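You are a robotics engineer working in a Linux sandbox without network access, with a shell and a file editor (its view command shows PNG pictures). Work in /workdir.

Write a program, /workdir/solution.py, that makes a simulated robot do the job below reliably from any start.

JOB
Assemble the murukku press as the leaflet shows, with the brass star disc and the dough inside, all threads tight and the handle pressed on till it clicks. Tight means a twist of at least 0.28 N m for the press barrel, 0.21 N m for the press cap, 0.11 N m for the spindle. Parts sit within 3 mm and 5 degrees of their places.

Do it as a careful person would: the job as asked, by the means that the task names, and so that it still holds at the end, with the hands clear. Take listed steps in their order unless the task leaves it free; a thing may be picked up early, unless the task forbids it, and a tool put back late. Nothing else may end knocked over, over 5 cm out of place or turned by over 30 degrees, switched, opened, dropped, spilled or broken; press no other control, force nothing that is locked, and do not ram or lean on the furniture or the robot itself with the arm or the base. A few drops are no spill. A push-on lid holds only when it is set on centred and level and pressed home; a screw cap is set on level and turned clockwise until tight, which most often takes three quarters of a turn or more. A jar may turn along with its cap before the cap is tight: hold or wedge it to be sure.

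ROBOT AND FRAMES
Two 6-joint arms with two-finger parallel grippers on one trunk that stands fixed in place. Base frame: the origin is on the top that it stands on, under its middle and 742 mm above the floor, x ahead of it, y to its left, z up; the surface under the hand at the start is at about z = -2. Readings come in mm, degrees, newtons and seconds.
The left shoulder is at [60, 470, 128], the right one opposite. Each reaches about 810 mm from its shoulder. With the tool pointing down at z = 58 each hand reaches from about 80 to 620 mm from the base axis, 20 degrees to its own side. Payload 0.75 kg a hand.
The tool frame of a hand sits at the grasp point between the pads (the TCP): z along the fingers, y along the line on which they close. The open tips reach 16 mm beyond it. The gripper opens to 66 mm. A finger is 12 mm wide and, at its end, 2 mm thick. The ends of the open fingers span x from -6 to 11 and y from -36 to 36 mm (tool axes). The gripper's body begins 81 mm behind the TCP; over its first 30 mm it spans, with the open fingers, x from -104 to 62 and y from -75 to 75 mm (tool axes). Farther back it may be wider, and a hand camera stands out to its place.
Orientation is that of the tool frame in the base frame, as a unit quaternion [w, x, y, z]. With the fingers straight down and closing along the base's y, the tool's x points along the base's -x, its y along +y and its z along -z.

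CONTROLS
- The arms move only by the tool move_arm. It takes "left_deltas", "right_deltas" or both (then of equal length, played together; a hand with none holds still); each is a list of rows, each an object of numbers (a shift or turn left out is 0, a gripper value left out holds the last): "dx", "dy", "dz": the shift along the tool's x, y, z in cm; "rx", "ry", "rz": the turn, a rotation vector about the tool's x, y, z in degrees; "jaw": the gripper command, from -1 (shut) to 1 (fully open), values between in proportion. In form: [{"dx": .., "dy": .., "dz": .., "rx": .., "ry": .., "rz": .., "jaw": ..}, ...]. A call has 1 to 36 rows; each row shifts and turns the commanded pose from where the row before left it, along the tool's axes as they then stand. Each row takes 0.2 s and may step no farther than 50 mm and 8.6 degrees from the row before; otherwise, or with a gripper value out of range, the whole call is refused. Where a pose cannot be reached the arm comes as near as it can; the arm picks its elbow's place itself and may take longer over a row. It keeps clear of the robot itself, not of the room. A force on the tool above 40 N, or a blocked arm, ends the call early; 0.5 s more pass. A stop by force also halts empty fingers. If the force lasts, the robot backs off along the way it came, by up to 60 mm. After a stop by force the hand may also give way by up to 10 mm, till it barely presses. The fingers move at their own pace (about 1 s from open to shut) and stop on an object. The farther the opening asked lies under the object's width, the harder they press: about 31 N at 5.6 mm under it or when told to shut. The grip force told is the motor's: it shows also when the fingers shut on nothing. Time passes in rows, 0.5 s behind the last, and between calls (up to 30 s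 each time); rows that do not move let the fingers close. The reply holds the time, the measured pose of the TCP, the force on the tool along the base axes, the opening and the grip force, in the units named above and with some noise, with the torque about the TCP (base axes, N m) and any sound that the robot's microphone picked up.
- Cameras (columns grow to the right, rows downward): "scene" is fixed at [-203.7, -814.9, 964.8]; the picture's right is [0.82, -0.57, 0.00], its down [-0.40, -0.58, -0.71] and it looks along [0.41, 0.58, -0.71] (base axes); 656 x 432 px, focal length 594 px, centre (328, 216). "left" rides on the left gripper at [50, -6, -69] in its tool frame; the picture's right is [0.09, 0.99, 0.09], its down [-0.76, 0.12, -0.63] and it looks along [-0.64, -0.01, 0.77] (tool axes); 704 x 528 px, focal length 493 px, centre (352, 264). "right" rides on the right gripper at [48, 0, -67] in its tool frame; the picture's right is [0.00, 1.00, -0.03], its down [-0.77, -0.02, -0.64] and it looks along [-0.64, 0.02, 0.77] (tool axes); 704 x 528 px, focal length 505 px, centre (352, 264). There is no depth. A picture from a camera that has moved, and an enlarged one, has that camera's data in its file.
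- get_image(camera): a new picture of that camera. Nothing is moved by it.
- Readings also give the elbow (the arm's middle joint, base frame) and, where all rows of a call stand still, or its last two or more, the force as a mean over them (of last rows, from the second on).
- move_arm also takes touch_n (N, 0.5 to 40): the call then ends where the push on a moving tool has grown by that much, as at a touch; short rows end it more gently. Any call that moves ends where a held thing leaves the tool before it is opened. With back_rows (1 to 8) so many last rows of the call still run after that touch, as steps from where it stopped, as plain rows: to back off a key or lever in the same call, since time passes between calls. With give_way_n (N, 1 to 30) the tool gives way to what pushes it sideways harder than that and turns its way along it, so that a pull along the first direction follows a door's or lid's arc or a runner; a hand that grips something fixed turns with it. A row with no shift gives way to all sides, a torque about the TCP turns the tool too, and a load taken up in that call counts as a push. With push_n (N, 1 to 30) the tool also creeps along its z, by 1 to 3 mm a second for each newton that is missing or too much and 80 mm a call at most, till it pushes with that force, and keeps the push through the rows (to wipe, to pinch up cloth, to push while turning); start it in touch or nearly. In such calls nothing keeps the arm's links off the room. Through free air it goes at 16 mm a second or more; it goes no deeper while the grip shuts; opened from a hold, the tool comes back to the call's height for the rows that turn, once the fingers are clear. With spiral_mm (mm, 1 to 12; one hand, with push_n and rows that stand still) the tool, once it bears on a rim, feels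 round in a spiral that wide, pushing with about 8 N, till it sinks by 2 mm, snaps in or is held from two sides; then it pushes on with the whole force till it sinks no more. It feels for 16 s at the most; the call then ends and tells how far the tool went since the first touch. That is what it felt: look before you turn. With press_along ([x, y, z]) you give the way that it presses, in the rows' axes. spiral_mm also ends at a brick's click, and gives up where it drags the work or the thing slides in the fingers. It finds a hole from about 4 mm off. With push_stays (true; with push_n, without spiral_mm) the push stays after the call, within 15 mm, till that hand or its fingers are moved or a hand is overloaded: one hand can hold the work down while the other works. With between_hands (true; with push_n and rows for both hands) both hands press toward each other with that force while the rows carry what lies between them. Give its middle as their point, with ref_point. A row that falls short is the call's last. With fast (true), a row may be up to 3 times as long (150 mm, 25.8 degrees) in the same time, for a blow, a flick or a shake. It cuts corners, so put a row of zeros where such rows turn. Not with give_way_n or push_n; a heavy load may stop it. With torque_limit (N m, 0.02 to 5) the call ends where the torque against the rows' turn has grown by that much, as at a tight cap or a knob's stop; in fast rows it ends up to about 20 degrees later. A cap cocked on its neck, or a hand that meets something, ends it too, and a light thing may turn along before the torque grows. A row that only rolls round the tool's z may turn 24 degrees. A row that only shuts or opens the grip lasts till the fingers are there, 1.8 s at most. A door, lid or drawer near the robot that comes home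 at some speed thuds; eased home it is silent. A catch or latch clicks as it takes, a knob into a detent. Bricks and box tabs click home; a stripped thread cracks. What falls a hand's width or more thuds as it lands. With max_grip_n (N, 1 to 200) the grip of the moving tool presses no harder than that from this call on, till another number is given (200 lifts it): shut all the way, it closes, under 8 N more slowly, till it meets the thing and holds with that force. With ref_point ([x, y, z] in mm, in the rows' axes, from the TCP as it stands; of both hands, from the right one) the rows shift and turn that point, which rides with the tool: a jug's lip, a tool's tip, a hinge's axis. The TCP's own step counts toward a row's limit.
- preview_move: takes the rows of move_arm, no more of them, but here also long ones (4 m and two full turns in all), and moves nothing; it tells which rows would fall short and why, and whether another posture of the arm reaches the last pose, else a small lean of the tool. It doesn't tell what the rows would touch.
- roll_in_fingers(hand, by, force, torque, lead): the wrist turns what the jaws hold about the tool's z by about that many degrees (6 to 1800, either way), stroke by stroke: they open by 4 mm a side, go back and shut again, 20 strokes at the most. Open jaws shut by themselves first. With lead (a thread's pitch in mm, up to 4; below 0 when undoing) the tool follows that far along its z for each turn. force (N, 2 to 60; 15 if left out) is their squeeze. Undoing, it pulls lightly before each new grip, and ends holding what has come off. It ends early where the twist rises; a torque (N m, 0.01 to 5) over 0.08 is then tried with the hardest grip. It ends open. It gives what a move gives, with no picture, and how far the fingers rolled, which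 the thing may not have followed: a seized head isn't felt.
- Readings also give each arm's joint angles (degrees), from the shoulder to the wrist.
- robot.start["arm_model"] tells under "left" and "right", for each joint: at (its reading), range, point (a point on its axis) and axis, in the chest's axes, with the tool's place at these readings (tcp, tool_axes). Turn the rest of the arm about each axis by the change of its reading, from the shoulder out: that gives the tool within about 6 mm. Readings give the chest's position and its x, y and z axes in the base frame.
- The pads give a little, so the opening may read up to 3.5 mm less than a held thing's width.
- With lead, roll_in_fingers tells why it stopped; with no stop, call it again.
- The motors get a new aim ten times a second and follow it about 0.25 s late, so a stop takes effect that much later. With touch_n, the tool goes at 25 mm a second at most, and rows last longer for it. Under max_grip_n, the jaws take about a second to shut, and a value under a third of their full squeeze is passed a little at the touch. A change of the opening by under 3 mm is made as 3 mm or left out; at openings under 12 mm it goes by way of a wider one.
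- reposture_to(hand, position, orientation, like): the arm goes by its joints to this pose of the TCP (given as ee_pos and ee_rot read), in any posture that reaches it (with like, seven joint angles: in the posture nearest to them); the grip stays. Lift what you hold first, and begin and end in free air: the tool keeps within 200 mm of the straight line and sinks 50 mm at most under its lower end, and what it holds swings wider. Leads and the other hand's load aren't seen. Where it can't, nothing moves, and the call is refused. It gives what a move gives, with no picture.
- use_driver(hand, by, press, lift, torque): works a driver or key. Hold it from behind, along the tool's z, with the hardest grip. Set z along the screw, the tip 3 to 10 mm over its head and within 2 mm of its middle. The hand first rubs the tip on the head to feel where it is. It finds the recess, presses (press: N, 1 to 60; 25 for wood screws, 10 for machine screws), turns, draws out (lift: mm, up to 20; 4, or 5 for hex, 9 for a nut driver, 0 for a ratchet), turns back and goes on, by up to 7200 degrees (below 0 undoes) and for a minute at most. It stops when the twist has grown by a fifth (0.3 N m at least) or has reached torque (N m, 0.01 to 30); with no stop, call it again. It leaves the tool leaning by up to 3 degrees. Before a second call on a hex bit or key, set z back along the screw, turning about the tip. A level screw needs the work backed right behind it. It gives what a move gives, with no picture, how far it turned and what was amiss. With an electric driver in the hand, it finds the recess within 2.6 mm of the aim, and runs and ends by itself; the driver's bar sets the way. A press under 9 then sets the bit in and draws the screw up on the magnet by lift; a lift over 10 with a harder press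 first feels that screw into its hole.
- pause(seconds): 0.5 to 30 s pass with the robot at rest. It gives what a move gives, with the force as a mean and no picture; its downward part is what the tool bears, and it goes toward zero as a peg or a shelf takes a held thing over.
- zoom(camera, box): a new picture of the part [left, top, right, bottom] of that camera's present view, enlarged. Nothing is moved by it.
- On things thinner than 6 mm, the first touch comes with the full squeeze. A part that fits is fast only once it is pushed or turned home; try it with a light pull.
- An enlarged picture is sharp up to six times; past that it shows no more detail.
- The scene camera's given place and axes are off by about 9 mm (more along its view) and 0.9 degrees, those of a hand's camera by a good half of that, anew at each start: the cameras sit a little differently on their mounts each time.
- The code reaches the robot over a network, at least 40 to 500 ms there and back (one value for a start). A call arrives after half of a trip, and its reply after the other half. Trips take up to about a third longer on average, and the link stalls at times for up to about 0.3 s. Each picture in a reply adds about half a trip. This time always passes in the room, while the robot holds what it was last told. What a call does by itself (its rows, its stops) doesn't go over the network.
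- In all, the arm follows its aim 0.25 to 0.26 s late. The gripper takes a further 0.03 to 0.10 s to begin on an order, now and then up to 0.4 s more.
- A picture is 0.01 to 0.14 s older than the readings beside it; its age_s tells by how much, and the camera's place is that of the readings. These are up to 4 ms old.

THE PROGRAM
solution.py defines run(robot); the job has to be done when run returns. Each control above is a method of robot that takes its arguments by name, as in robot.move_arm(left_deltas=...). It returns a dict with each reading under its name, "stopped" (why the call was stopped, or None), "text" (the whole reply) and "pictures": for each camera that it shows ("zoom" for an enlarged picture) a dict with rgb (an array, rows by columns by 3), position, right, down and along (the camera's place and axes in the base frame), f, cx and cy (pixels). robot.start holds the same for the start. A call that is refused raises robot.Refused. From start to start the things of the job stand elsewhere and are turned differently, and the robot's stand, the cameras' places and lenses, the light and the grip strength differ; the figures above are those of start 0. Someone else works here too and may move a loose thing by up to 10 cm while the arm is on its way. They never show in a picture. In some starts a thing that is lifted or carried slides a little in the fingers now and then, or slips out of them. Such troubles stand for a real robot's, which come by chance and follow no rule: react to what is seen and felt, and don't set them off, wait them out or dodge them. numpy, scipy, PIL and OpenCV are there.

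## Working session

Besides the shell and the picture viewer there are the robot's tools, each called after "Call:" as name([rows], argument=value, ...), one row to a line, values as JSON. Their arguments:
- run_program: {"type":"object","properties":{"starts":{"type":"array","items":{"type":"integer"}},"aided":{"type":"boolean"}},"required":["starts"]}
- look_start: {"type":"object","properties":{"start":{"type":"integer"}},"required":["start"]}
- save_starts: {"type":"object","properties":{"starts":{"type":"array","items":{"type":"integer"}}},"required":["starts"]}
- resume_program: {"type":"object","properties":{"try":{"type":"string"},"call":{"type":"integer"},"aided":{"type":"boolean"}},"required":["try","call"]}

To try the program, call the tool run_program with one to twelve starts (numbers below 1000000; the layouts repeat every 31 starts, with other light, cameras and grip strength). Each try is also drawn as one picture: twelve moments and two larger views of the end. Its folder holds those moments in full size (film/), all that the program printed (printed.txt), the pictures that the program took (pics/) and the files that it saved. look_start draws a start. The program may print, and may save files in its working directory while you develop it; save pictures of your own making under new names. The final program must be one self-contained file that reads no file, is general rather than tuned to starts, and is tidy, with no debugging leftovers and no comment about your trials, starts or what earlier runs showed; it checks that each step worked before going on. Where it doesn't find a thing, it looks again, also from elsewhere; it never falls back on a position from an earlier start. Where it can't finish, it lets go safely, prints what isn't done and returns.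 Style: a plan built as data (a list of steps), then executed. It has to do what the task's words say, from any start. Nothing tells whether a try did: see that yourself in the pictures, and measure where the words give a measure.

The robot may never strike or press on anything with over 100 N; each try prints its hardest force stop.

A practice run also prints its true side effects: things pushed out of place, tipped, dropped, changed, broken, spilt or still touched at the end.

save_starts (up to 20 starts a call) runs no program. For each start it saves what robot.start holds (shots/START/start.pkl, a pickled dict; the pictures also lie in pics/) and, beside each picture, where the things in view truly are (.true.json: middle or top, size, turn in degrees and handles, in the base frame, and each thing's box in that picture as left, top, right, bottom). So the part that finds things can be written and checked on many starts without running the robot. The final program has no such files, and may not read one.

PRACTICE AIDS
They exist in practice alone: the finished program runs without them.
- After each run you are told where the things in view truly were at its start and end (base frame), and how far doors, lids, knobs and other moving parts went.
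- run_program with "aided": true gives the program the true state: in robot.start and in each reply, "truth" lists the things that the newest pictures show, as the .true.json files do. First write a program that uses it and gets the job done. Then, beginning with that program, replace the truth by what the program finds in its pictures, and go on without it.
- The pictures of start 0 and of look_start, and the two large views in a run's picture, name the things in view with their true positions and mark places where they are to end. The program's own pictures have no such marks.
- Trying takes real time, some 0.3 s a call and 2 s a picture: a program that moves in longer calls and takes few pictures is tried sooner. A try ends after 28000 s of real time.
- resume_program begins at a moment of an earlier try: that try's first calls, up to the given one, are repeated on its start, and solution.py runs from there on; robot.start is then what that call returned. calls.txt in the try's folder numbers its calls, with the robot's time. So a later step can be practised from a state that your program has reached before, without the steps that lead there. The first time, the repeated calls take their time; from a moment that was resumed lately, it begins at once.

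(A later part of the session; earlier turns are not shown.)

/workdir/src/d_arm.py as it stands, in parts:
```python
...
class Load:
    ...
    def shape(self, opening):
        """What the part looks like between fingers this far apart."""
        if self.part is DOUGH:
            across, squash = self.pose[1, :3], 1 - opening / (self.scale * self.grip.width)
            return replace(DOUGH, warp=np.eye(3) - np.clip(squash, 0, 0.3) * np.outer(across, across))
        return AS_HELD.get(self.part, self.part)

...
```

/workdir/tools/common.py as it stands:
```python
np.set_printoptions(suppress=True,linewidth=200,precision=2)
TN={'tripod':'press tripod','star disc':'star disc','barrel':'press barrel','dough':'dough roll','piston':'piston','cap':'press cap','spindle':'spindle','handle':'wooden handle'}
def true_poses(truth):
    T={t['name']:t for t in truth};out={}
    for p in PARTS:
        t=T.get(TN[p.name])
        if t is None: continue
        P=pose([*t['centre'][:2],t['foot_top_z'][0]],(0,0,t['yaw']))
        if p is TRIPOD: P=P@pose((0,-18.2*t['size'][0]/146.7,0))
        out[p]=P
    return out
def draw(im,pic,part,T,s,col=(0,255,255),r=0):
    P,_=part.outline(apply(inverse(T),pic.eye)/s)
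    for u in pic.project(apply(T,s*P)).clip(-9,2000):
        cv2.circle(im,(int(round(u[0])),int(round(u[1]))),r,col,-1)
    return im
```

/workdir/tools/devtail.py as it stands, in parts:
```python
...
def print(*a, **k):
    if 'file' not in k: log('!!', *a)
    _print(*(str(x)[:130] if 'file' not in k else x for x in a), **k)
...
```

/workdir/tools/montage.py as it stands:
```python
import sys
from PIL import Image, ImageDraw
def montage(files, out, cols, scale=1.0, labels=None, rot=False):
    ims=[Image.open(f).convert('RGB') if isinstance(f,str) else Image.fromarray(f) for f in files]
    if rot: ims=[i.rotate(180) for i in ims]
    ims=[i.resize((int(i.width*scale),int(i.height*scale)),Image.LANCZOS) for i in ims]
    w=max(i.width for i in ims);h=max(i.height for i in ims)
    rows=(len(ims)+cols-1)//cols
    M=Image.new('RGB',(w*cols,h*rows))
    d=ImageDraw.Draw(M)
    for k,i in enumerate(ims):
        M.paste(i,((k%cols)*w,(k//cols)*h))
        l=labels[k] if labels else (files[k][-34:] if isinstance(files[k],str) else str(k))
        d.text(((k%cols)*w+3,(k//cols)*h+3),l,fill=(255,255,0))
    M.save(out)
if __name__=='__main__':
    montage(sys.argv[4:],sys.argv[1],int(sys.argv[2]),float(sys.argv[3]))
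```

```bash
cd /workdir && cat src/e_world.py
```

```text
# --------------------------------------------------------------------- world

PICTURE_SLACK = np.array([0.3, 0.3, 0.3, 0.06, 0.06, 0.06])     # what the arm's model leaves unexplained
SIGHTING_SLACK = np.array([0.2, 0.3, 0.3, 0.003])               # model errors: height, tilts, size
LAID_OUT, SEATED, LOOSE, ASKEW = (0.5, 0.1), (0.8, 0.3), (4, 4), (15, 20)   # slack of a part's height and lean
MOVED_COST = 50.0
SIGHT = 420.0       # farther from the camera, a part cannot be told from clutter
CELL = 4.0


@dataclass(eq=False)
class Placement:
    """A part during a time in which it stays put."""
    part: Part
    pose: np.ndarray
    rest: float             # expected height above the table
    slack: tuple            # how far its height and its lean may be from that
    sightings: list = field(default_factory=list)

    @property
    def at(self):
        return self.pose[:3, 3]

    @property
    def yaw(self):
        return bearing(self.pose[:3, 0])

    @property
    def toppled(self):
        return bool(self.part.lying) and tilt_of(self.pose) > TOPPLED

    @property
    def upward(self):
        """The direction on the part that should point up."""
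        axis = self.pose[:3, 2]
        return apply(pose(turn=self.part.lying[1] * unit(np.cross(axis, UP))), axis) if self.toppled else axis


class World:
    """Estimates the parts' poses, their scale, the table's height and the arms' errors together."""

    def __init__(self, arms):
        self.arms = arms
        self.table, self.scale = -4.0, 1.0
        self.placements = []
        self.current = {}
        self.mounted = {}                   # the parts of the press, and their heights at scale 1
        self.fixtures = np.zeros((0, 3))    # points on other things that stand in the way
        self.cost = 0.0

    def expect(self, part, T, rest, slack):
        """Begin a new placement of the part."""
        self.current[part] = Placement(part, T, rest, slack)
        self.placements = [p for p in self.placements if p.sightings or p in self.current.values()]
        self.placements.append(self.current[part])
        return self.current[part]

    def expect_press(self, axis):
        """The press has been handled, and stands near this point now."""
        for part, height in self.mounted.items():
            rest, topmost = self.scale * height, part is list(self.mounted)[-1]
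            placed = pose((*axis[:2], self.table + rest), (0, 0, self.current[part].yaw))
            self.expect(part, placed, rest, LOOSE if topmost else SEATED)

    def forget(self, part):
        self.mounted.pop(part, None)
        self.current.pop(part, None)

    def expect_dropped(self, part, point):
        """The part has fallen to the table from this point."""
        self.forget(part)
        self.expect(part, pose((*point[:2], self.table)), 0.0, ASKEW)

    def slack_once_moved(self, part):
        if part not in self.current:
            return LAID_OUT
        return max(self.current[part].slack, SEATED if part in self.mounted else LOOSE)

    def top_of(self, part):
        return apply(self.current[part].pose, self.scale * part.height * UP)

    def headroom(self, berth, but=None, floor=-1000.0):
        """A function that tells how far some points are above the floor and all things within berth."""
        def cells(points):
            return tuple(np.clip(np.round(points[:, :2] / CELL) + 200, 0, 399).astype(int).T)

        things = np.concatenate([self.fixtures] + [
            apply(placement.pose @ spun(turn), self.scale * part.cloud)
            for part, placement in self.current.items() if part is not but
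            for turn in ((0, 40, 80) if part is TRIPOD and not placement.sightings else (0,))])
        tops = np.full((400, 400), floor)
        np.maximum.at(tops, cells(things), things[:, 2])
        tops = cv2.dilate(tops, cv2.getStructuringElement(cv2.MORPH_ELLIPSE, [2 * round(berth / CELL) + 1] * 2))
        return lambda points: np.min(points[:, 2] - tops[cells(points)])

    def hider(self, picture, part):
        """A test for the points that the other parts hide in the picture."""
        def hidden(points):
            covered = np.zeros(len(points), bool)
            for other in self.current.values():
                if other.part is not part:
                    into = np.diag([1 / self.scale] * 3 + [1]) @ inverse(other.pose)
                    covered |= other.part.hides(apply(into, points), apply(into, picture.eye))
            return covered
        return hidden

    def best_sighting(self, picture, part, places, expected=False):
        """The part's best sighting at one of these poses, or None; one that is expected may be mostly hidden."""
        hidden, best = self.hider(picture, part), None
        for place in places:
            for farther in (0, -0.04, 0.04, -0.08, 0.08):
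                start = pose(farther * (place[:3, 3] + part.height * UP - picture.eye)) @ place
                fits = [fit_part(picture, part, start, self.scale, (10, 10, 10, 2, 2, 10), hidden, within)
                        for within in ((4, 1) if expected and not farther else (4,))]
                fit = max(fits, key=lambda fit: fit.quality if fit else 0)
                in_view = fit.in_view / (max(0.5, fit.exposed) if expected else 1) if fit else 0
                enough = 0.35 if expected and fit and fit.quality > SURE_FIT else 0.55
                if in_view > enough and (best is None or fit.quality > best.quality):
                    best = fit
                if in_view < 0.45 or not 0.45 < fit.quality < SURE_FIT:
                    break
            if expected and best and best.quality > SURE_FIT:
                break
        return best if best and best.quality > GOOD_FIT - part.faint else None

    def spot(self, picture, part, guess, expected):
        """The part's sighting near guess, or None; one that is expected may be in shade, higher, lower or tilted."""
        hidden, shape, guesses = self.hider(picture, part), part, [guess]
        if expected:
            shape = part if part.colour == "steel" else replace(part, colour="any")
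            guesses += [raised(guess, height) for height in (5, -5, 10)]
            guesses += [nudged(guess, np.r_[0, 0, 0, 11 * toward(a)]) for a in range(0, 360, 60)]
        places = (place for T in guesses for place in likely_places(picture, shape, T, self.scale, 30, 1, hidden))
        return self.best_sighting(picture, part, places, expected)

    def glimpses(self, picture, part):
        """Sightings of the part anywhere in the picture: standing, lying or, after a fall, leaning on something.

        The leaflet's drawings look like lying parts, so these are not sought much farther ahead than they stood.
        """
        known, hidden = self.current.get(part), self.hider(picture, part)
        stances = [(known.rest if known and not known.toppled else part.rest, 0, 810)]
        if known and part.lying and part not in self.mounted:
            stood = [placement.at[0] for placement in self.placements if placement.part is part]
            stances.append((self.scale * part.lying[0] + 2, part.lying[1], max(350, *stood) + 50))
        for rest, tilt, farthest in stances:
            guess = pose((farthest - 510, 0, self.table + rest), (0, tilt, 0))
            places = likely_places(picture, part, guess, self.scale, 510, 6, hidden)
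            yield rest, self.best_sighting(picture, part, places)
            for place in places[:3]:
                if known and known.slack == ASKEW and flat_distance(place[:3, 3], known.at) < 200:
                    leaning = self.spot(picture, part, raised(place, 4), expected=True)
                    if leaning and leaning.quality > SURE_FIT - part.faint:
                        yield rest, leaning

    def discover(self, picture, part):
        """A full sighting of the part anywhere apart from the others, which begins a new placement; or None."""
        others = [other.at for other in self.current.values() if other.part is not part]
        for rest, sighting in self.glimpses(picture, part):
            if sighting and min(sighting.in_view, sighting.quality) > 0.7:
                at = sighting.pose[:3, 3]
                apart = tilt_of(sighting.pose) > TOPPLED or all(np.linalg.norm(at - other) > 25 for other in others)
                if apart and np.linalg.norm(at - picture.eye) < SIGHT:
                    self.expect(part, sighting.pose, rest, self.slack_once_moved(part))
                    return sighting
        return None

    def track(self, picture, part, top):
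        """Where the part's top has been nudged to from where it last was, if enough of the part shows."""
        placed = pose(top - self.top_of(part)) @ self.current[part].pose
        fit = fit_outline(picture, lambda eye: part.outline(eye, True), placed, self.scale,
                          (2, 2, 0.1, 0.05, 0.05, 0.05), (12, 8, 5, 3, 2.5), self.hider(picture, part))
        plain = fit is not None and len(fit.points) > 30 and fit.quality > 0.7 - part.faint / 2
        return top + (fit.pose - placed)[:3, 3] * (1, 1, 0) if plain else top

    def between_fingers(self, picture, part, guess):
        """Where an upright part stands between the open fingers, within a few mm of guess."""
        fit = fit_part(picture, part, guess, self.scale, (3, 3, 1.5, 0.05, 0.05, 5))
        if not fit or fit.quality < 0.6:
            raise Failure(f"the {part.name} no longer stands between the fingers")
        return fit.pose[:3, 3]

    def misses(self, picture, part):
        """Whether the picture shows the part's place without the part."""
        fit = fit_outline(picture, lambda eye: part.outline(eye, True), self.current[part].pose, self.scale,
                          (2, 2, 2, 1, 1, 1), (12, 8, 5, 3.5), self.hider(picture, part))
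        return fit is not None and len(fit.points) > 30 and fit.quality < 0.45

    def observe(self, picture, wanted, within=np.inf):
        """Find the wanted parts anywhere, and known ones within a distance near their places; returns those seen."""
        sightings = {}
        for part in PARTS:
            known = self.current.get(part)
            if known and (any(sighting.picture is picture for sighting in known.sightings)
                          or part not in wanted and np.linalg.norm(self.top_of(part) - picture.eye) > within):
                continue
            sighting = known and self.spot(picture, part, known.pose, part in wanted)
            if not sighting and part in wanted:
                sighting = self.discover(picture, part)
            if sighting:
                sightings[part] = sighting
        picture.shed()
        self.record(sightings)
        return sightings

    def record(self, sightings):
        """Take in one picture's sightings; one that contradicts the rest marks a moved part."""
        for part, sighting in sightings.items():
            self.current[part].sightings.append(sighting)
        allowed, suspects = self.cost + MOVED_COST + 10 * len(sightings), list(sightings)
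        while suspects and self.adjust() > allowed:
            part = min(suspects, key=self.cost_without_newest)
            suspects.remove(part)
            old = self.current[part]
            new = self.expect(part, sightings[part].pose, old.rest, self.slack_once_moved(part))
            new.sightings.append(old.sightings.pop())
            if not suspects:
                self.adjust()

    def cost_without_newest(self, part):
        sightings = self.current[part].sightings
        newest = sightings.pop()
        cost = self.adjust()
        sightings.append(newest)
        return cost

    def adjust(self):
        """Bundle adjustment over all sightings; returns the remaining cost."""
        pictures = list(dict.fromkeys(s.picture for p in self.placements for s in p.sightings))
        slots, size = {}, 2
        for owner in [*self.arms, *self.placements, *pictures]:
            width = len(ERROR_SPREAD) if isinstance(owner, Arm) else 6
            slots[owner] = np.arange(size, size + width)
            size += width
        for _ in range(8):
            normal, pull, cost = np.zeros((size, size)), np.zeros(size), 0.0
            for columns, jacobian, miss in self.conditions(slots, pictures):
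                normal[np.ix_(columns, columns)] += jacobian.T @ jacobian
                pull[columns] += jacobian.T @ miss
                cost += miss @ miss
            step = np.linalg.solve(normal + 1e-4 * np.eye(size), pull)
            self.table += step[0]
            self.scale += step[1]
            for arm in self.arms:
                arm.errors = arm.errors + step[slots[arm]]
            for placement in self.placements:
                placement.pose = nudged(placement.pose, step[slots[placement]])
            for picture in pictures:
                picture.slack = picture.slack + step[slots[picture]]
            self.cost = cost - step @ pull
            if step @ pull < 0.5:
                break
        for picture in pictures:
            picture.camera = nudged(picture.arm.camera_at(picture.q)[0], picture.slack)
        return self.cost

    def conditions(self, slots, pictures):
        """Weighted linear conditions (columns, jacobian, miss) on a step of all unknowns."""
        def prior(columns, miss, spread):
            return columns, np.diag(1 / np.asarray(spread, float)), np.asarray(miss) / spread

        yield prior([0, 1], [-4 - self.table, 1 - self.scale], (6, 0.06))
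        for arm in self.arms:
            yield prior(slots[arm], -arm.errors, ERROR_SPREAD)
        camera_steps = {}
        for picture in pictures:
            camera, camera_steps[picture] = picture.arm.camera_at(picture.q)
            picture.camera = nudged(camera, picture.slack)
            yield prior(slots[picture], -picture.slack, PICTURE_SLACK)
        for placement in self.placements:
            own = slots[placement]
            height, lean = placement.slack
            lean = max(lean, 1.0) if placement.part is SPINDLE else lean
            yield prior(own[3:], np.cross(placement.upward, UP) / RAD, (lean, lean, 30))
            gap = self.table + placement.rest - placement.at[2]
            yield [0, own[2]], np.array([[-1.0, 1.0]]) / height, np.array([gap]) / height
            for sighting in placement.sightings:
                picture = sighting.picture
                by_part, by_camera, by_scale, miss = self.edge_conditions(placement, sighting)
                yield (np.r_[own, slots[picture], slots[picture.arm], 1],
                       np.c_[by_part, by_camera, by_camera @ camera_steps[picture], by_scale], miss)

    def edge_conditions(self, placement, sighting):
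        """A sighting's edges boiled down to seven conditions, allowing for model errors."""
        picture, root = sighting.picture, np.sqrt(sighting.weights)[:, None]
        points = self.facing_like(placement, sighting)
        miss = ((sighting.uv - picture.project(points)) * sighting.normals).sum(1) * root[:, 0]
        rate = picture.edge_gradient(points, sighting.normals) * root

        def about(origin):
            return np.c_[rate, np.cross(points - origin, rate) * RAD, ((points - origin) * rate).sum(1)]

        by_part, by_camera, central = about(placement.at), -about(picture.eye), about(points.mean(0))
        basis = np.linalg.qr(central)[0].T
        errors = basis @ central[:, [2, 3, 4, 6]] * SIGHTING_SLACK
        whiten = np.linalg.solve(np.linalg.cholesky(np.eye(7) + errors @ errors.T), basis)
        return whiten @ by_part[:, :6], whiten @ by_camera[:, :6], whiten @ by_part[:, 6] / self.scale, whiten @ miss

    def facing_like(self, placement, sighting):
        """The sighting's points on the placed part, turned by its symmetry to face as they did."""
        turn = bearing(placement.pose[:3, :3].T @ sighting.pose[:3, 0])
        if placement.part.period:
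            turn -= wrapped(turn, placement.part.period)
        return apply(placement.pose @ spun(turn), self.scale * sighting.points)
```

```bash
cd /workdir && cat src/b_shapes.py
```

```text
# -------------------------------------------------------------------- shapes
# A solid gives the edges that it shows to an eye, as (points, tangents), and
# tells which points it hides from that eye.

SKIN = 0.05


def segment(a, b, count):
    along = (np.arange(count)[:, None] + 0.8) / (count + 0.6)
    return a + along * (b - a), np.tile(unit(b - a), (count, 1))


def rounded(points, one, other, fillet, eye):
    """Where a rounded edge between faces with these normals shows, and if it is a silhouette."""
    facing_one = ((eye - points) * one).sum(1, keepdims=True)
    facing_other = ((eye - points) * other).sum(1, keepdims=True)
    silhouette = facing_one * facing_other < 0
    normal = np.where(silhouette, abs(facing_other) * one + abs(facing_one) * other, one + other)
    return points + fillet * (unit(normal) - one - other), silhouette[:, 0]


class Tube:
    """Upright tube. shows: o/O outer rim below/above, i/I inner rim, s sides."""

    def __init__(self, inner, outer, bottom, top, shows, fillet=0.0, at=(0, 0, 0)):
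        self.inner, self.outer, self.bottom, self.top = inner, outer, bottom, top
        self.shows, self.fillet, self.at = shows, fillet, np.array(at, float)

    def edges(self, eye):
        rims = {"o": (self.outer, self.bottom), "O": (self.outer, self.top),
                "i": (self.inner, self.bottom), "I": (self.inner, self.top)}
        for key, (radius, z) in rims.items():
            if key in self.shows:
                count = 64 if radius > 16 else 28
                angle = (np.arange(count) + 0.5) * 2 * np.pi / count
                out = np.c_[np.cos(angle), np.sin(angle), np.zeros(count)]
                points, tangents = self.at + radius * out + z * UP, np.cross(UP, out)
                if self.fillet and key in "oO":
                    points, silhouette = rounded(points, out, UP if key == "O" else -UP, self.fillet, eye)
                    sharp = silhouette | (self.fillet < 1)
                    points, tangents = points[sharp], tangents[sharp]
                yield points, tangents
        if "s" in self.shows:
            half = np.arccos(min(1, self.outer / (flat_distance(eye, self.at) + 1e-9))) / RAD
            count = 12 if self.top - self.bottom > 24 else 5
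            for side in (half, -half):
                foot = self.at + self.outer * toward(bearing(eye - self.at) + side)
                yield segment(foot + self.bottom * UP, foot + self.top * UP, count)

    def hides(self, points, eye):
        start, ray = points - self.at, eye - points
        rise = np.where(abs(ray[:, 2]) < 1e-9, 1e-9, ray[:, 2])
        skin = SKIN + 0.3 * self.fillet
        a = (self.bottom + skin - start[:, 2]) / rise
        b = (self.top - skin - start[:, 2]) / rise
        enter, leave = np.minimum(a, b).clip(0), np.maximum(a, b).clip(None, 1)
        start, ray = start[:, :2], ray[:, :2]
        nearest = np.clip(-(start * ray).sum(1) / ((ray ** 2).sum(1) + 1e-9), enter, leave)
        radius = [np.linalg.norm(start + t[:, None] * ray, axis=1) for t in (nearest, enter, leave)]
        return ((enter < leave) & (radius[0] < self.outer - skin)
                & (np.maximum(radius[1], radius[2]) > self.inner + SKIN))


class Prism:
    """Upright regular prism with a corner at the given bearing."""

    def __init__(self, sides, radius, bottom, top, corner):
        angles = corner + np.arange(sides) * 360 / sides
        self.corners = np.array([radius * toward(a) for a in angles])
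        self.bottom, self.top = bottom * UP, top * UP
        self.normals = np.array([toward(a + 180 / sides) for a in angles] + [UP, -UP])
        self.levels = np.r_[[radius * np.cos(np.pi / sides)] * sides, top, -bottom]

    def edges(self, eye):
        for a, b in zip(self.corners, np.roll(self.corners, 1, 0)):
            yield segment(a + self.top, b + self.top, 5)
            yield segment(a + self.bottom, b + self.bottom, 5)
            yield segment(a + self.bottom, a + self.top, 3)

    def hides(self, points, eye):
        rate = (eye - points) @ self.normals.T
        t = (self.levels - SKIN - points @ self.normals.T) / np.where(abs(rate) < 1e-9, 1e-9, rate)
        return np.where(rate < 0, t, 0).max(1).clip(0) < np.where(rate >= 0, t, 1).min(1).clip(None, 1)


class Rod:
    """Round bar between two points."""

    def __init__(self, a, b, radius):
        self.a, self.b, self.radius = np.array(a, float), np.array(b, float), radius

    def edges(self, eye):
        side = self.radius * unit(np.cross(self.b - self.a, eye - self.a))
        yield segment(self.a + side, self.b + side, 6)
        yield segment(self.a - side, self.b - side, 6)

    def hides(self, points, eye):
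        ray = unit(eye - points)[:, None]
        centres = np.linspace(self.a, self.b, 10)[None] - points[:, None]
        ahead = (centres * ray).sum(2, keepdims=True).clip(0)
        return np.linalg.norm(centres - ahead * ray, axis=2).min(1) < self.radius - 0.2


class Block:
    """Box with rounded edges."""

    def __init__(self, centre, half, fillet):
        self.centre, self.half, self.fillet = np.array(centre, float), np.array(half, float), fillet
        self.normals = np.r_[np.eye(3), -np.eye(3)]
        self.levels = np.tile(self.half, 2) - 0.3 * fillet + self.normals @ self.centre

    def edges(self, eye):
        for axis, first, second in product(range(3), (1, -1), (1, -1)):
            along, one, other = np.roll(np.eye(3), -axis, 0) * [[1], [first], [second]]
            middle, reach = self.centre + (one + other) * self.half, along * (self.half - self.fillet)
            points, tangents = segment(middle - reach, middle + reach, int(reach.sum() / 2) + 2)
            points, silhouette = rounded(points, one, other, self.fillet, eye)
            yield points[silhouette], tangents[silhouette]

    hides = Prism.hides


class Star:
    """Outline of a six-pointed opening."""

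    def __init__(self, centre, outer, inner, point):
        self.corners = np.array([centre + (inner if k % 2 else outer) * toward(point + 30 * k)
                                 for k in range(12)])

    def edges(self, eye):
        following = np.roll(self.corners, 1, 0)
        yield (self.corners + following) / 2, unit(following - self.corners)

    def hides(self, points, eye):
        return np.zeros(len(points), bool)


@dataclass(eq=False)
class Part:
    """A thing at scale 1, with its origin under its middle."""
    name: str
    round_solids: list
    other_solids: list
    period: float       # it looks the same after this turn; 0 if it is round
    radius: float
    height: float
    rest: float         # height above the table at which it is laid out
    colour: str
    patch: tuple        # radius and height of a circle on it that has this colour
    lying: tuple = ()   # height of its origin and its tilt when it has toppled, if it is tall enough for that
    faint: float = 0.0  # share of its edges that may show double, or fade into a steel tray
    warp: np.ndarray = field(default_factory=lambda: np.eye(3))

    @cached_property
    def cloud(self):
        """Points all round the part, about 8 mm apart."""
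        points = np.concatenate([points for solid in self.round_solids + self.other_solids
                                 for a in range(20, 360, 90) for points, _ in solid.edges(500 * (toward(a) + UP))])
        points = np.r_[[[0, 0, 0], [0, 0, self.height]], points]
        return points[np.unique(np.round(points / (8, 8, 4)), axis=0, return_index=True)[1]]

    def outline(self, eye, only_round=False):
        eye = np.linalg.solve(self.warp, eye)
        solids = self.round_solids + ([] if only_round else self.other_solids)
        edges = [edge for solid in solids for edge in solid.edges(eye)]
        points, tangents = (np.concatenate(column) for column in zip(*edges))
        seen = ~self.hides(points, eye)
        seen &= abs((unit(eye - points) * tangents).sum(1)) < 0.985
        return points[seen] @ self.warp.T, tangents[seen] @ self.warp.T

    def hides(self, points, eye):
        return np.any([s.hides(points, eye) for s in self.round_solids + self.other_solids], axis=0)


LEGS = (90, 210, 330)
FOOT_CIRCLE, FOOT_RADIUS = 72.1, 10.7

TRIPOD = Part(
    "tripod", [Tube(28.9, 36.0, 60.7, 76.5, "oOI"), Tube(20.95, 28.9, 60.7, 65.4, "iI")],
    [solid for leg in LEGS for solid in (
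        Tube(0, FOOT_RADIUS, 0, 7.1, "O", 0.6, FOOT_CIRCLE * toward(leg)),
        Rod(39.7 * toward(leg) + 62.2 * UP, 54.8 * toward(leg) + 55.6 * UP, 4.75),
        Rod(60.3 * toward(leg) + 47 * UP, 70.9 * toward(leg) + 12 * UP, 4.75))],
    120, 36.0, 76.5, 0.0, "brass", (32.5, 76.5), faint=0.1)
DISC = Part(
    "star disc", [Tube(0, 27.5, 0, 2.8, "O")],
    [Star(11.5 * toward(a) + 2.8 * UP, 6.8, 3.25, 0) for a in (0, 120, 240)],
    120, 27.5, 2.8, 12.2, "brass", (23.0, 2.8))
BARREL = Part(
    "barrel", [Tube(24.8, 27.95, 0, 85.2, "oOIs")], [],
    0, 28.0, 85.2, 4.0, "brass", (26.3, 85.2), lying=(28.0, 90))
DOUGH = Part(
    "dough", [Tube(0, 21.5, 0, 55, "oOs", 4.8), Tube(0, 18.5, 55, 58.0, "O")], [],
    0, 21.5, 58.0, 4.0, "dough", (12.0, 57.5), lying=(21.5, 90), faint=0.06)
PISTON = Part(
    "piston", [Tube(0, 24.2, 0, 7.1, "oO"), Tube(0, 8.9, 7.1, 21.9, "oOs")], [],
    0, 24.2, 24.0, 4.0, "brass", (17.0, 7.1))
CAP = Part(
    "cap", [Tube(0, 31.7, 0, 11.5, "oO", 0.7), Tube(5.25, 13.0, 11.5, 27.1, "I")],
    [Prism(6, 16.1, 11.5, 27.1, 30)],
    60, 32.0, 27.1, 4.0, "brass", (24.0, 11.5))
SPINDLE = Part(
    "spindle", [Tube(0, 4.85, 35, 69.2, "s"), Tube(0, 11.8, 69.2, 85.2, "oOs"),
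                Tube(0, 3.45, 85.2, 95, "s")], [],
    0, 12.0, 98.0, 4.0, "steel", (8.0, 85.2), lying=(4.85, 84.3), faint=0.12)
HANDLE = Part(
    "handle", [Tube(0, 10.7, 0, 16.9, "O")],
    [Block((33.1 * end, 0, 8.65), (22.7, 7.7, 8.65), 4.3) for end in (1, -1)],
    180, 56.0, 18.0, 4.0, "brass", (6.0, 17.5))
PARTS = (TRIPOD, DISC, BARREL, DOUGH, PISTON, CAP, SPINDLE, HANDLE)
AS_HELD = {     # what shows of these parts from close by, in the fingers
    SPINDLE: replace(SPINDLE, round_solids=[Tube(0, 4.85, 0, 35, "os"), *SPINDLE.round_solids]),
    HANDLE: replace(HANDLE, round_solids=[Tube(0, 10.8, 0, 17.5, "O", 1.7)], period=0),
}

FINGERTIP = np.array([3.2, 0.0, 16.0])      # middle of the fingers' ends, tool frame
FULL_OPENING = 66.0


def finger_section(opening, side, back):
    """Corners of a finger's cross-section so far behind its end, in the tool frame."""
    far, near = -5.0 - 0.361 * back, 5.05 + 0.196 * back
    inner, outer = -0.09 + 0.101 * back, 1.51 + 0.453 * back
    return FINGERTIP + [[x, side * (opening / 2 + y), -back]
                        for x, y in ((far, inner), (near, inner), (near, outer), (far, outer))]


def finger_outline(opening):
    edges = []
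    for side in (1, -1):
        end, root = finger_section(opening, side, 0), finger_section(opening, side, 36)
        edges += [segment(end[0], end[1], 10), segment(end[1], end[2], 2),
                  segment(end[0], root[0], 14), segment(end[2], root[2], 14)]
    return tuple(np.concatenate(column) for column in zip(*edges))


def hand_cloud(opening):
    """Points on the fingers, the camera and the gripper's body, in the tool frame."""
    fingers = [finger_section(opening, side, back) for side in (1, -1) for back in range(0, 97, 12)]
    camera = product(np.linspace(25, 80, 4), np.linspace(-31, 31, 4), [-44])
    body = product(np.linspace(-104, 62, 9), np.linspace(-75, 75, 8), [-81])
    flank = product([-104], np.linspace(-75, 75, 8), [-101, -121])
    return np.concatenate([*fingers, list(camera), list(body), list(flank)])
```

```bash
cd /workdir && cat tools/raw.py; python tools/raw.py 3 0.6 102_start170:39,41,44,46,49,51 || python tools/raw.py 3 0.6 runs/102_start170:39,41,44,46,49,51
```

```text
import sys,glob
sys.path.insert(0,'/workdir/tools')
from montage import montage
from PIL import Image
import numpy as np
cols,scale=int(sys.argv[1]),float(sys.argv[2])
L=[(r,int(n)) for a in sys.argv[3:] for r,ns in [a.split(':')] for n in ns.split(',')]
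montage([np.array(Image.open(glob.glob(f'/workdir/runs/{r}/pics/{n:03d}_*.png')[0]).convert('RGB').resize((704,528))) for r,n in L],'/workdir/tmp/m.png',cols,scale,[f'{r} {n}' for r,n in L])
```

View /workdir/tmp/m.png

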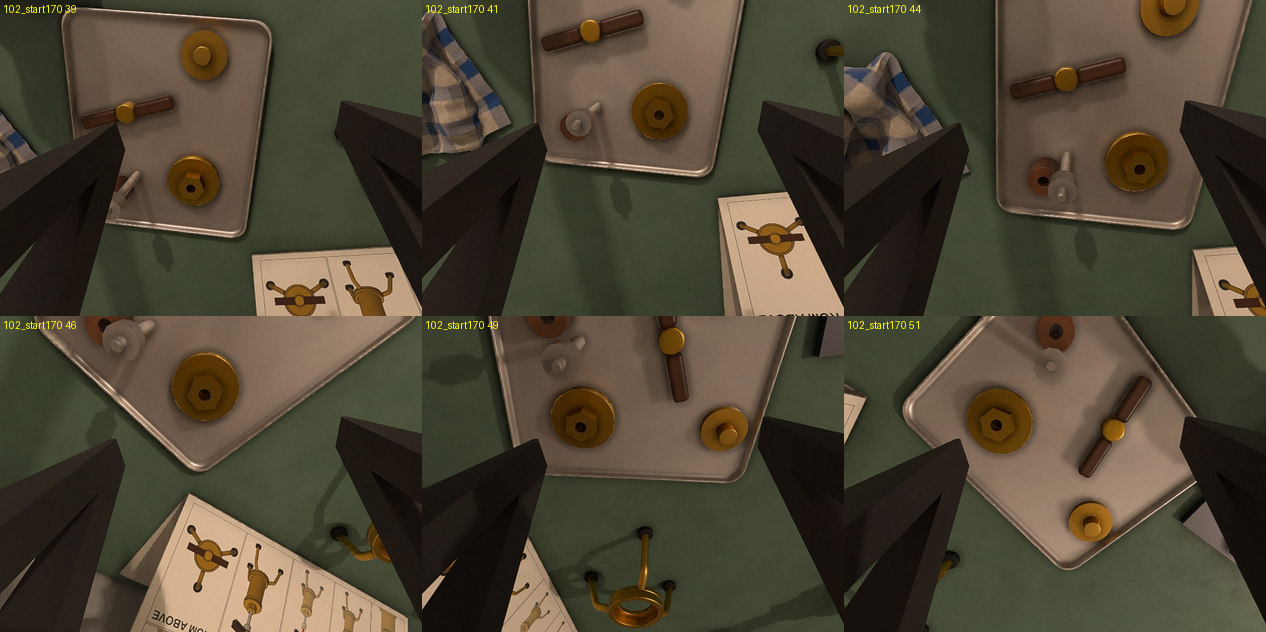

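```bash
cd /workdir && cat src/h_steps.py && cat src/i_plan.py
```

```text
# --------------------------------------------------------------------- steps

GRIPS = {
    TRIPOD: Grip(68.5, 7.2, 11, tuple(a for a in range(0, 360, 15) if 20 < a % 120 < 100),
                 ahead=3.2, aside=32.5, lean=20),
    DISC: Grip(1.3, 55.0, 12, ahead=5.5, lean=13, sink=3.0),
    BARREL: Grip(63.0, 56.0, 12, lean=20),
    DOUGH: Grip(43.0, 43.0, 12, lean=27, force=4.0, give=11.0),
    PISTON: Grip(11.0, 17.8, 8),
    CAP: Grip(16.0, 27.9, 20, range(30, 360, 60), ahead=0.5),
    SPINDLE: Grip(71.0, 23.6, 20, ahead=0.5),
    HANDLE: Grip(3.0, 21.4, 20, range(0, 360, 180), ahead=3.2),
}
FEELING = np.array([(x, y, 0) for x, y in product(np.arange(-3.5, 3.6, 0.25), repeat=2)])  # where a mouth may be
SCREW_STEP = 28     # the turn between two readings of the twist


@dataclass(frozen=True)
class Joint:
    """How a part goes onto the press; heights are above the table, at scale 1."""
    part: Part
    base: Part              # the part on or in whose mouth it is set
    entry: float            # it has found the mouth once it has sunk this far,
    off_centre: float       # or if it rests this near the mouth's middle
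    depth: float            # how far it is lowered before it is let go
    loose: float            # its height once it is let go
    home: float             # its height in the finished press
    taper: float = 0.0      # by how much off_centre shrinks for each mm that the part rests too high
    play: float = 2.0       # how far it may seem to be from its heights
    lean: float = 5.0       # how far it may seem to lean
    falls: bool = False     # whether it falls freely to its place, so that it has to hang over the middle
    tries: int = 10         # how often the mouth is felt for before it is looked at anew
    turn: float = 0.0       # how far it is screwed in before it is let go
    pitch: float = 0.0
    tight: float = 0.0      # N m
    press: float = 5.0      # the force that keeps the tripod from turning along
    pull: float = 0.0       # the force that holds it back near its end, so that it does not run on into the dough


def find_parts(rig):
    """Find all parts, and calibrate the arms on them."""
    world = rig.world

    def missing():
        return [part for part in PARTS if part not in world.current]

    overview = []
    for arm in rig.arms:
        rig.employ(arm)
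        for view in SURVEY:
            arm.move(rig.mirrored(arm, *view))
            overview.append(arm.look())
        arm.mount = fit_camera_mount(overview[-len(SURVEY):], arm.mount, arm.opening)
        for picture in overview[-len(SURVEY):]:
            world.observe(arm.adopt(picture, picture.q), missing())
    for picture in overview:
        picture.camera = nudged(picture.arm.camera_at(picture.q)[0], picture.slack)
        world.observe(picture, missing())
    for arm in rig.arms:
        for part in missing():
            with suppress(Failure):
                rig.search(rig.employ(arm), part, rig.mirrored(arm, *SURVEY[0])[:3, 3])
    if missing():
        raise Failure("not to be seen: " + ", ".join(part.name for part in missing()))
    world.fixtures = world.current[SPINDLE].at + HOLDER
    rig.room = table_room(world, overview)


def stand_tripod(rig, joints):
    """Stand the tripod where the arms reach the joints with ease."""
    world = rig.world
    reaches = []
    for joint in joints:
        grip, seat = GRIPS[joint.part], pose((0, 0, world.table + world.scale * (joint.loose + joint.depth)))
        arm = rig.left if grip.lean else rig.right
        reaches.append((arm, arm.reach_with(grip.tool_poses(seat @ spun(-grip.headings[0]), world.scale)[0])))
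    arm = rig.working if rig.working.load else rig.pick(TRIPOD, GRIPS[TRIPOD])
    site = best_site(world, rig.room, reaches)
    site = min((site @ spun(a) for a in (0, 120, 240)), key=lambda T: arm.effort(T @ inverse(arm.load.pose)))
    rig.site = site[:3, 3]
    rig.put_down(arm, site)
    rig.inspect(TRIPOD, 0.0, rig.site)
    if flat_distance(world.current[TRIPOD].at, rig.site) > 8 or tilt_of(world.current[TRIPOD].pose) > 2:
        raise Failure("the tripod does not stand where it should")


def likeliest_shift(misses):
    """How far from where it was seen a mouth most likely is, given the shifts at which it was missed."""
    chance = np.exp(-np.linalg.norm(FEELING, axis=1))
    for miss in misses:
        chance *= 1 - 0.85 * np.exp(-np.linalg.norm((FEELING - miss)[:, :2], axis=1) ** 4)
    return FEELING[chance.argmax()]


def offer(rig, arm, joint):
    """Bring the load to the mouth of its base, and feel it in."""
    world, load = rig.world, arm.load
    rig.look_at_press(arm, joint.base)
    if not rig.press_stands_at(rig.site):
        raise Failure("the press has been moved")
    mouth, depth, landings = world.top_of(joint.base), world.scale * joint.depth, []

    def aimed(shift=0):
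        return load.tool_for(mouth + shift, arm.outward(mouth) + joint.turn / 2)

    def offset():
        return apply(arm.tool, load.foot) - mouth

    def mouth_seen():
        return world.track(arm.look(), joint.base, mouth)

    rig.hover(arm, joint.base, aimed())
    for _ in range(joint.tries):
        shift = likeliest_shift(landings)
        for _ in range(3):
            arm.move(raised(aimed(shift), 8), 5)
            arm.settle(aimed(shift), load.foot, (0.6, 2.0, 0.8), above=6.0)
            believed, mouth = offset(), mouth_seen()
            if np.linalg.norm(offset() - believed) < 1:
                break
        if load.doubtful:
            raise Failure(f"the {joint.part.name} sits askew in the fingers")
        arm.dip(load.foot, offset()[2] + min(depth, joint.entry + 2), 2.0 if depth else 0.0)
        if joint.off_centre:
            mouth = mouth_seen()
        landings.append(offset())
        rim = max(0, np.median(landings, axis=0)[2] - 0.8)
        if joint.turn:
            arm.roll(joint.turn, 15)
            mouth = mouth_seen()
        proud = offset()[2] - rim
        if proud < -joint.entry or np.hypot(*offset()[:2]) < joint.off_centre - joint.taper * proud:
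            if depth > 20:
                arm.move(raised(aimed(shift), 12 - depth), 3)
            if joint.depth > joint.entry + 2:
                arm.move(raised(aimed(shift), -depth), 3, touching=True)
            if joint.falls:
                arm.settle(raised(aimed(), -depth), load.middle, (0.5, 3.0, 0.8))
            return
        arm.roll(-joint.turn, 15)
        arm.lift(4 - offset()[2])
    load.doubtful |= joint.tries > 1
    raise Failure(f"the {joint.part.name} does not find its place on the {joint.base.name}")


def upside_down(world, joint):
    """A toppled barrel's ends look alike, but the wrong one sinks into the ring past the thread."""
    halfway = world.table + world.scale * (joint.loose + joint.home) / 2
    sunk = joint.part is BARREL and BARREL in world.mounted and 0 < halfway - world.current[BARREL].at[2] < 8
    return sunk and any(placement.part is BARREL and placement.toppled for placement in world.placements)


def sits_right(rig, joint, turns):
    """Whether the part is seen to sit on its base, with the camera turned by these angles."""
    world, mouth = rig.world, rig.world.top_of(joint.base)
    try:
        proud = rig.inspect(joint.part, joint.loose, mouth, turns)
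    except Missing:
        world.expect_dropped(joint.part, mouth)
        return False
    lowest = (joint.home - joint.loose) / 2 if joint.pitch else -joint.play
    return tilt_of(world.current[joint.part].pose) < joint.lean and lowest < proud < joint.play + 1


def set_on(rig, joint):
    """Take a part from where it lies, set it on the press and let go."""
    world, part, grip = rig.world, joint.part, GRIPS[joint.part]
    at_press = part in world.current and flat_distance(world.current[part].at, world.current[joint.base].at) < 35
    if at_press and sits_right(rig, joint, (50, 0)):
        return
    rig.slide_press(rig.site)
    if upside_down(world, joint):
        rig.turn_over(part, grip)
    if (load := rig.working.load) and (load.doubtful or load.grip is not grip):
        rig.put_aside(rig.working)
    if not rig.working.load:
        arm = rig.arm_for(part, grip)
        seen_by = [sighting.picture.arm for sighting in world.current[joint.base].sightings]
        if arm not in seen_by and part not in world.mounted:
            rig.look_at_press(arm, joint.base)
        rig.pick(part, grip)
    offer(rig, rig.working, joint)
    rig.release(rig.working, grip)
    if not sits_right(rig, joint, (0, 50) if joint.pitch else (0,)):
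        raise Failure(f"the {part.name} does not sit right")


def make_sure_of(rig, part):
    """Look at the part that tops the press, unless it has been seen since it was last handled."""
    world = rig.world
    try:
        if not world.current[part].sightings:
            rig.inspect(part, world.mounted[part], world.current[part].at, (0, 50))
    except Missing as trouble:
        raise Undone(f"the {part.name} has come off") from trouble


def stroke(arm, joint, friction):
    """Turn clockwise step by step, while the wrist can and the hand follows the thread; yields each twist."""
    step, gripped, expected = SCREW_STEP, arm.opening, arm.tool[:3, 3]
    while arm.rolled + step < ROLL_RANGE:
        arm.roll(step, 15)
        twist, expected = arm.twist() - friction, expected - joint.pitch * step / 360 * UP
        yield twist
        if arm.opening < gripped - 1.2 or np.linalg.norm(arm.tool[:3, 3] - expected) > 3.5:
            return
        step = SCREW_STEP / 4 if twist > 0.7 * joint.tight else SCREW_STEP


def turn_to_stop(arm, joint, friction, signs, pull):
    """Make a stroke, up to the second sign that the part is tight; returns how many there have been in all.

    A sign is a twist well over tight. With pull, the hand holds the part back until it bears, and only then presses.
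    """
    twists, lead, enough = stroke(arm, joint, friction), arm.drive * arm.lag, 1.3 * joint.tight
    if pull:
        arm.shift_aim(arm.pressing(-pull) - lead)
        lead = arm.pressing(-pull)
        for twist in twists:
            if twist > joint.tight:
                break
            arm.shift_aim(arm.sinking(joint.pitch * SCREW_STEP / 360))
        else:
            return signs
    arm.shift_aim(arm.pressing(joint.press) - lead)
    for twist in twists:
        if twist > enough:
            signs += 2 if twist > enough + 0.1 or arm.twist(0.6) - friction > enough else 1
        if signs > 1:
            break
    return signs


def screw_home(rig, joint):
    """Screw a part on, stroke by stroke, until it is tight."""
    world, part, arm = rig.world, joint.part, rig.employ(rig.right)
    grip = replace(GRIPS[part], ahead=0.5, lean=0.0)
    make_sure_of(rig, part)
    rig.slide_press(rig.site)
    seen, home, pitch = world.current[part], world.table + world.scale * joint.home, world.scale * joint.pitch
    axis, yaw, turns_left = apply(seen.pose, world.scale * grip.level * UP), seen.yaw, (seen.at[2] - home) / pitch

    def placed():
        return pose((*axis[:2], home + pitch * max(0, turns_left)), (0, 0, yaw))

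    def wound_back():
        """The grasp that leaves the wrist the longest stroke, and the wrist's turn in it."""
        grasps = grip.tool_poses(placed(), world.scale)
        turns = [(T, arm.handedness * q[5]) for T in grasps if (q := arm.joints_for(T)) is not None]
        if not turns:
            raise Failure("the press is out of reach")
        return min(turns, key=lambda option: (option[1] + ROLL_RANGE - 6) % 360)

    arm.set_opening(grip.opening(world.scale))
    rig.reach_round(arm, part, wound_back()[0], (0.8, 1.2, 0.8))
    arm.roll(-3, 3)
    arm.roll(3, 3)
    friction, signs = np.mean([arm.twist(0.5) for _ in range(4)]), 0
    world.expect_press(axis)
    for _ in range(int(1.5 * max(0, turns_left)) + 3):
        rig.close_on(arm, part, grip)
        start, first, nearly_home = arm.rolled, arm.tool[:3, 3], -0.4 < turns_left < 1.6 and not signs
        signs = turn_to_stop(arm, joint, friction, signs, joint.pull * nearly_home)
        axis, yaw = (first + arm.tool[:3, 3]) / 2, heading_of(arm.tool) - grip.headings[0]
        turns_left -= (arm.rolled - start) / 360
        world.mounted[part] = (placed()[2, 3] - world.table) / world.scale
        arm.relax()
        rig.release(arm, grip)
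        if signs > 1:
            break
        axis = world.between_fingers(arm.look(), part, placed())
        grasp, turn = wound_back()
        arm.roll(turn - arm.rolled, 20)
        arm.settle(grasp, within=(1.2, 1.5, 1.0))
    proud = rig.inspect(part, joint.home, axis)
    if not signs and turns_left < -1.8:
        raise Undone(f"the {part.name} has missed its thread")
    if signs < 2 or proud > joint.play:
        raise Failure(f"the {part.name} is not screwed home")


def press_home(rig, joint):
    """Press on the middle of a part with the shut fingers, harder and harder until it clicks."""
    world, part, arm = rig.world, joint.part, rig.employ(rig.right)
    make_sure_of(rig, part)
    top = world.top_of(part)
    T = arm.eased(pointing_down(top, arm.outward(top)) @ pose(-FINGERTIP))
    arm.set_opening(0)
    for forces in ((8, 12, 16, 20), (10, 28), (10, 38)):
        if arm.clicked:
            break
        rig.hover(arm, part, T)
        arm.move(raised(T, 5), 5)
        arm.settle(T, within=(0.8, 1.5, 0.8), above=3.0)
        arm.dip(FINGERTIP, arm.tool[2, 3] - T[2, 3] + 1, 3.0)
        with suppress(Stopped):
            for force in forces:
                upright = arm.joints_for(at_height(T, arm.tool[2, 3]), arm.q)
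                arm.command([upright - arm.sag + arm.pressing(force) - arm.lag * ELBOW] * 3)
                if arm.clicked:
                    break
        arm.relax()
    rig.travel(arm, T)
    arm.set_opening(FULL_OPENING)
    proud = rig.inspect(part, joint.home, top)
    if not arm.clicked or proud > joint.play:
        raise Failure(f"the {part.name} has not clicked home")


def clear_hands(rig):
    rig.employ(None)


# ---------------------------------------------------------------------- plan

DISC_JOINT = Joint(DISC, TRIPOD, entry=2, off_centre=2.0, depth=0, loose=65.25, home=65.25, play=3.5)
BARREL_JOINT = Joint(BARREL, TRIPOD, entry=0.3, off_centre=1.4, depth=2, loose=75.5, home=68.3, taper=2.0, play=2.5,
                     lean=1.8, pitch=2.0, tight=0.28)
DOUGH_JOINT = Joint(DOUGH, BARREL, entry=6, off_centre=0, depth=35, loose=68.1, home=68.1, play=14.0, lean=20.0,
                    falls=True)
PISTON_JOINT = Joint(PISTON, BARREL, entry=4, off_centre=0, depth=24, loose=128.0, home=128.0, play=4.0)
CAP_JOINT = Joint(CAP, BARREL, entry=2, off_centre=1.5, depth=0.5, loose=153.0, home=147.5, lean=2.0, tries=1,
                  pitch=2.0, tight=0.21)
SPINDLE_JOINT = Joint(SPINDLE, CAP, entry=2.5, off_centre=0, depth=3.5, loose=170.5, home=150.3, play=3.0,
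                      turn=310, pitch=5.0, tight=0.11, press=7.5, pull=7.0)
HANDLE_JOINT = Joint(HANDLE, SPINDLE, entry=3, off_centre=0, depth=9, loose=236.5, home=235.3, play=4.0, lean=8.0)

PLAN = [
    ("find the parts", find_parts),
    ("stand the tripod within reach", stand_tripod, (BARREL_JOINT, HANDLE_JOINT)),
    ("lay the star disc into the ring", set_on, DISC_JOINT),
    ("set the barrel into the ring", set_on, BARREL_JOINT),
    ("screw the barrel tight", screw_home, BARREL_JOINT),
    ("put the dough into the barrel", set_on, DOUGH_JOINT),
    ("lay the piston on the dough", set_on, PISTON_JOINT),
    ("set the cap on the barrel", set_on, CAP_JOINT),
    ("screw the cap tight", screw_home, CAP_JOINT),
    ("set the spindle into the cap", set_on, SPINDLE_JOINT),
    ("screw the spindle tight", screw_home, SPINDLE_JOINT),
    ("set the handle on the spindle", set_on, HANDLE_JOINT),
    ("press the handle on till it clicks", press_home, HANDLE_JOINT),
    ("take the hands clear", clear_hands),
]
ATTEMPTS = 8


def carry_out(robot, rig, number):
    """Try a step until its own check passes; returns whether it did."""
    name, action, *arguments = PLAN[number]
    for _ in range(ATTEMPTS):
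        try:
            action(rig, *arguments)
            return True
        except (Failure, robot.Refused) as trouble:
            print(f"{name}: {trouble}")
            with suppress(Failure, robot.Refused):
                rig.recover()
            if isinstance(trouble, Undone) and not carry_out(robot, rig, number - 1):
                break
    return False


def give_up(robot, rig):
    """Put back what is held, and take the hands clear."""
    arm = rig.working
    with suppress(Failure, robot.Refused):
        if arm.load:
            rig.put_aside(arm)
    with suppress(Failure, robot.Refused):
        arm.set_opening(FULL_OPENING)
        clear_hands(rig)


def run(robot):
    rig = Rig(robot)
    for number in range(len(PLAN)):
        if not carry_out(robot, rig, number):
            give_up(robot, rig)
            print("Not done: " + "; ".join(name for name, *_ in PLAN[number:]))
            return
    print("The press is assembled.")
```

```bash
cd /workdir && cat tools/offline.py | head -80; cat tools/lib.py | head -60; python - <<'E'
import cv2,numpy as np
from PIL import Image
for n,(x,y) in {41:(157,124),44:(218,188),46:(120,24),49:(136,44),51:(207,50)}.items():
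    im=np.array(Image.open(f'/workdir/runs/102_start170/pics/{n:03d}_right.png').convert('RGB'))
    s=im.shape[1]/704/0.6
    h=cv2.cvtColor(cv2.blur(im,(3,3)).astype(np.float32)/255,cv2.COLOR_RGB2HSV)
    X,Y=int(x*s),int(y*s)
    p=h[Y-15:Y+15,X-15:X+15].reshape(-1,3)
    print(n,im.shape,np.percentile(p,[10,50,90],axis=0).round(2).T.tolist())
E
```

```text
exec(open('/workdir/tools/lib.py').read())
class FakeRobot:
    def __init__(s,start): s.start=start
def build(st,tags=('cal',),verbose=True,limit=99):
    L=pickle.load(open(f'/workdir/runs/005_start{st}/log.pkl','rb'))
    rb=FakeRobot(L[0]); arms={h:Arm(rb,h) for h in('left','right')}
    for h,a in arms.items():
        a.mount,ql=fit_camera_mount(Picture(L[0]['pictures'][h]),a.mount,a.opening)
        if verbose: print(h,'mount',a.mount[:3,3],ql)
    W=World(list(arms.values())); TP=true_poses(L[0]['truth'])
    pics=[]
    for l in [L[0]]+[l for l in L if l.get('tag') in tags]:
        for h in l['pictures']:
            if h=='scene': continue
            a=arms[h]; a.take_readings(l); p=a.adopt(Picture(l['pictures'][h])); pics.append(p)
            if sum(x.arm is a for x in pics)>limit: continue
            S={};t0=time.time()
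            for part,T in TP.items():
                g=W.current[part].pose if part in W.current else T
                best=None
                for c in likely_places(p,part,g,W.scale,30,1):
                    f=fit_part(p,part,c,W.scale,(10,10,10,2,2,10))
                    if f and f.in_view>0.6 and f.quality>0.55: S[part]=f
            t1=time.time();n=len(W.placements)
            W.record(S)
            if verbose: print(h,' '.join(f'{k.name}:{v.quality:.2f}' for k,v in S.items()),'| cost %.1f s %.3f tab %.1f new %d  t %.2f %.2f'%(W.cost,W.scale,W.table,len(W.placements)-n,t1-t0,time.time()-t1))
    return W,arms,pics,TP
if __name__=='__main__':
    W,arms,pics,TP=build(int(sys.argv[1]))
    for a in arms.values(): print(a.errors)
    for p in W.placements: print(p.part.name,len(p.sightings),difference(p.pose,TP[p.part]))
import os
os.environ['OMP_NUM_THREADS']='1';os.environ['OPENBLAS_NUM_THREADS']='1'
import sys,glob,pickle,time,json
sys.path.insert(0,'/workdir/tools')
from montage import montage
for _f in sorted(glob.glob('/workdir/src/[a-j]_*.py')): exec(compile(open(_f).read(),_f,'exec'))
exec(open('/workdir/tools/common.py').read())
41 (528, 704, 3) [[26.25, 27.57, 29.14], [0.32, 0.34, 0.35], [0.3, 0.37, 0.42]]
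44 (528, 704, 3) [[26.25, 27.69, 28.97], [0.32, 0.33, 0.34], [0.32, 0.36, 0.42]]
46 (528, 704, 3) [[26.25, 27.43, 29.09], [0.31, 0.33, 0.35], [0.35, 0.39, 0.48]]
49 (528, 704, 3) [[26.0, 27.69, 31.11], [0.32, 0.35, 0.37], [0.26, 0.32, 0.42]]
51 (528, 704, 3) [[25.45, 27.27, 30.0], [0.32, 0.34, 0.36], [0.31, 0.38, 0.44]]
```

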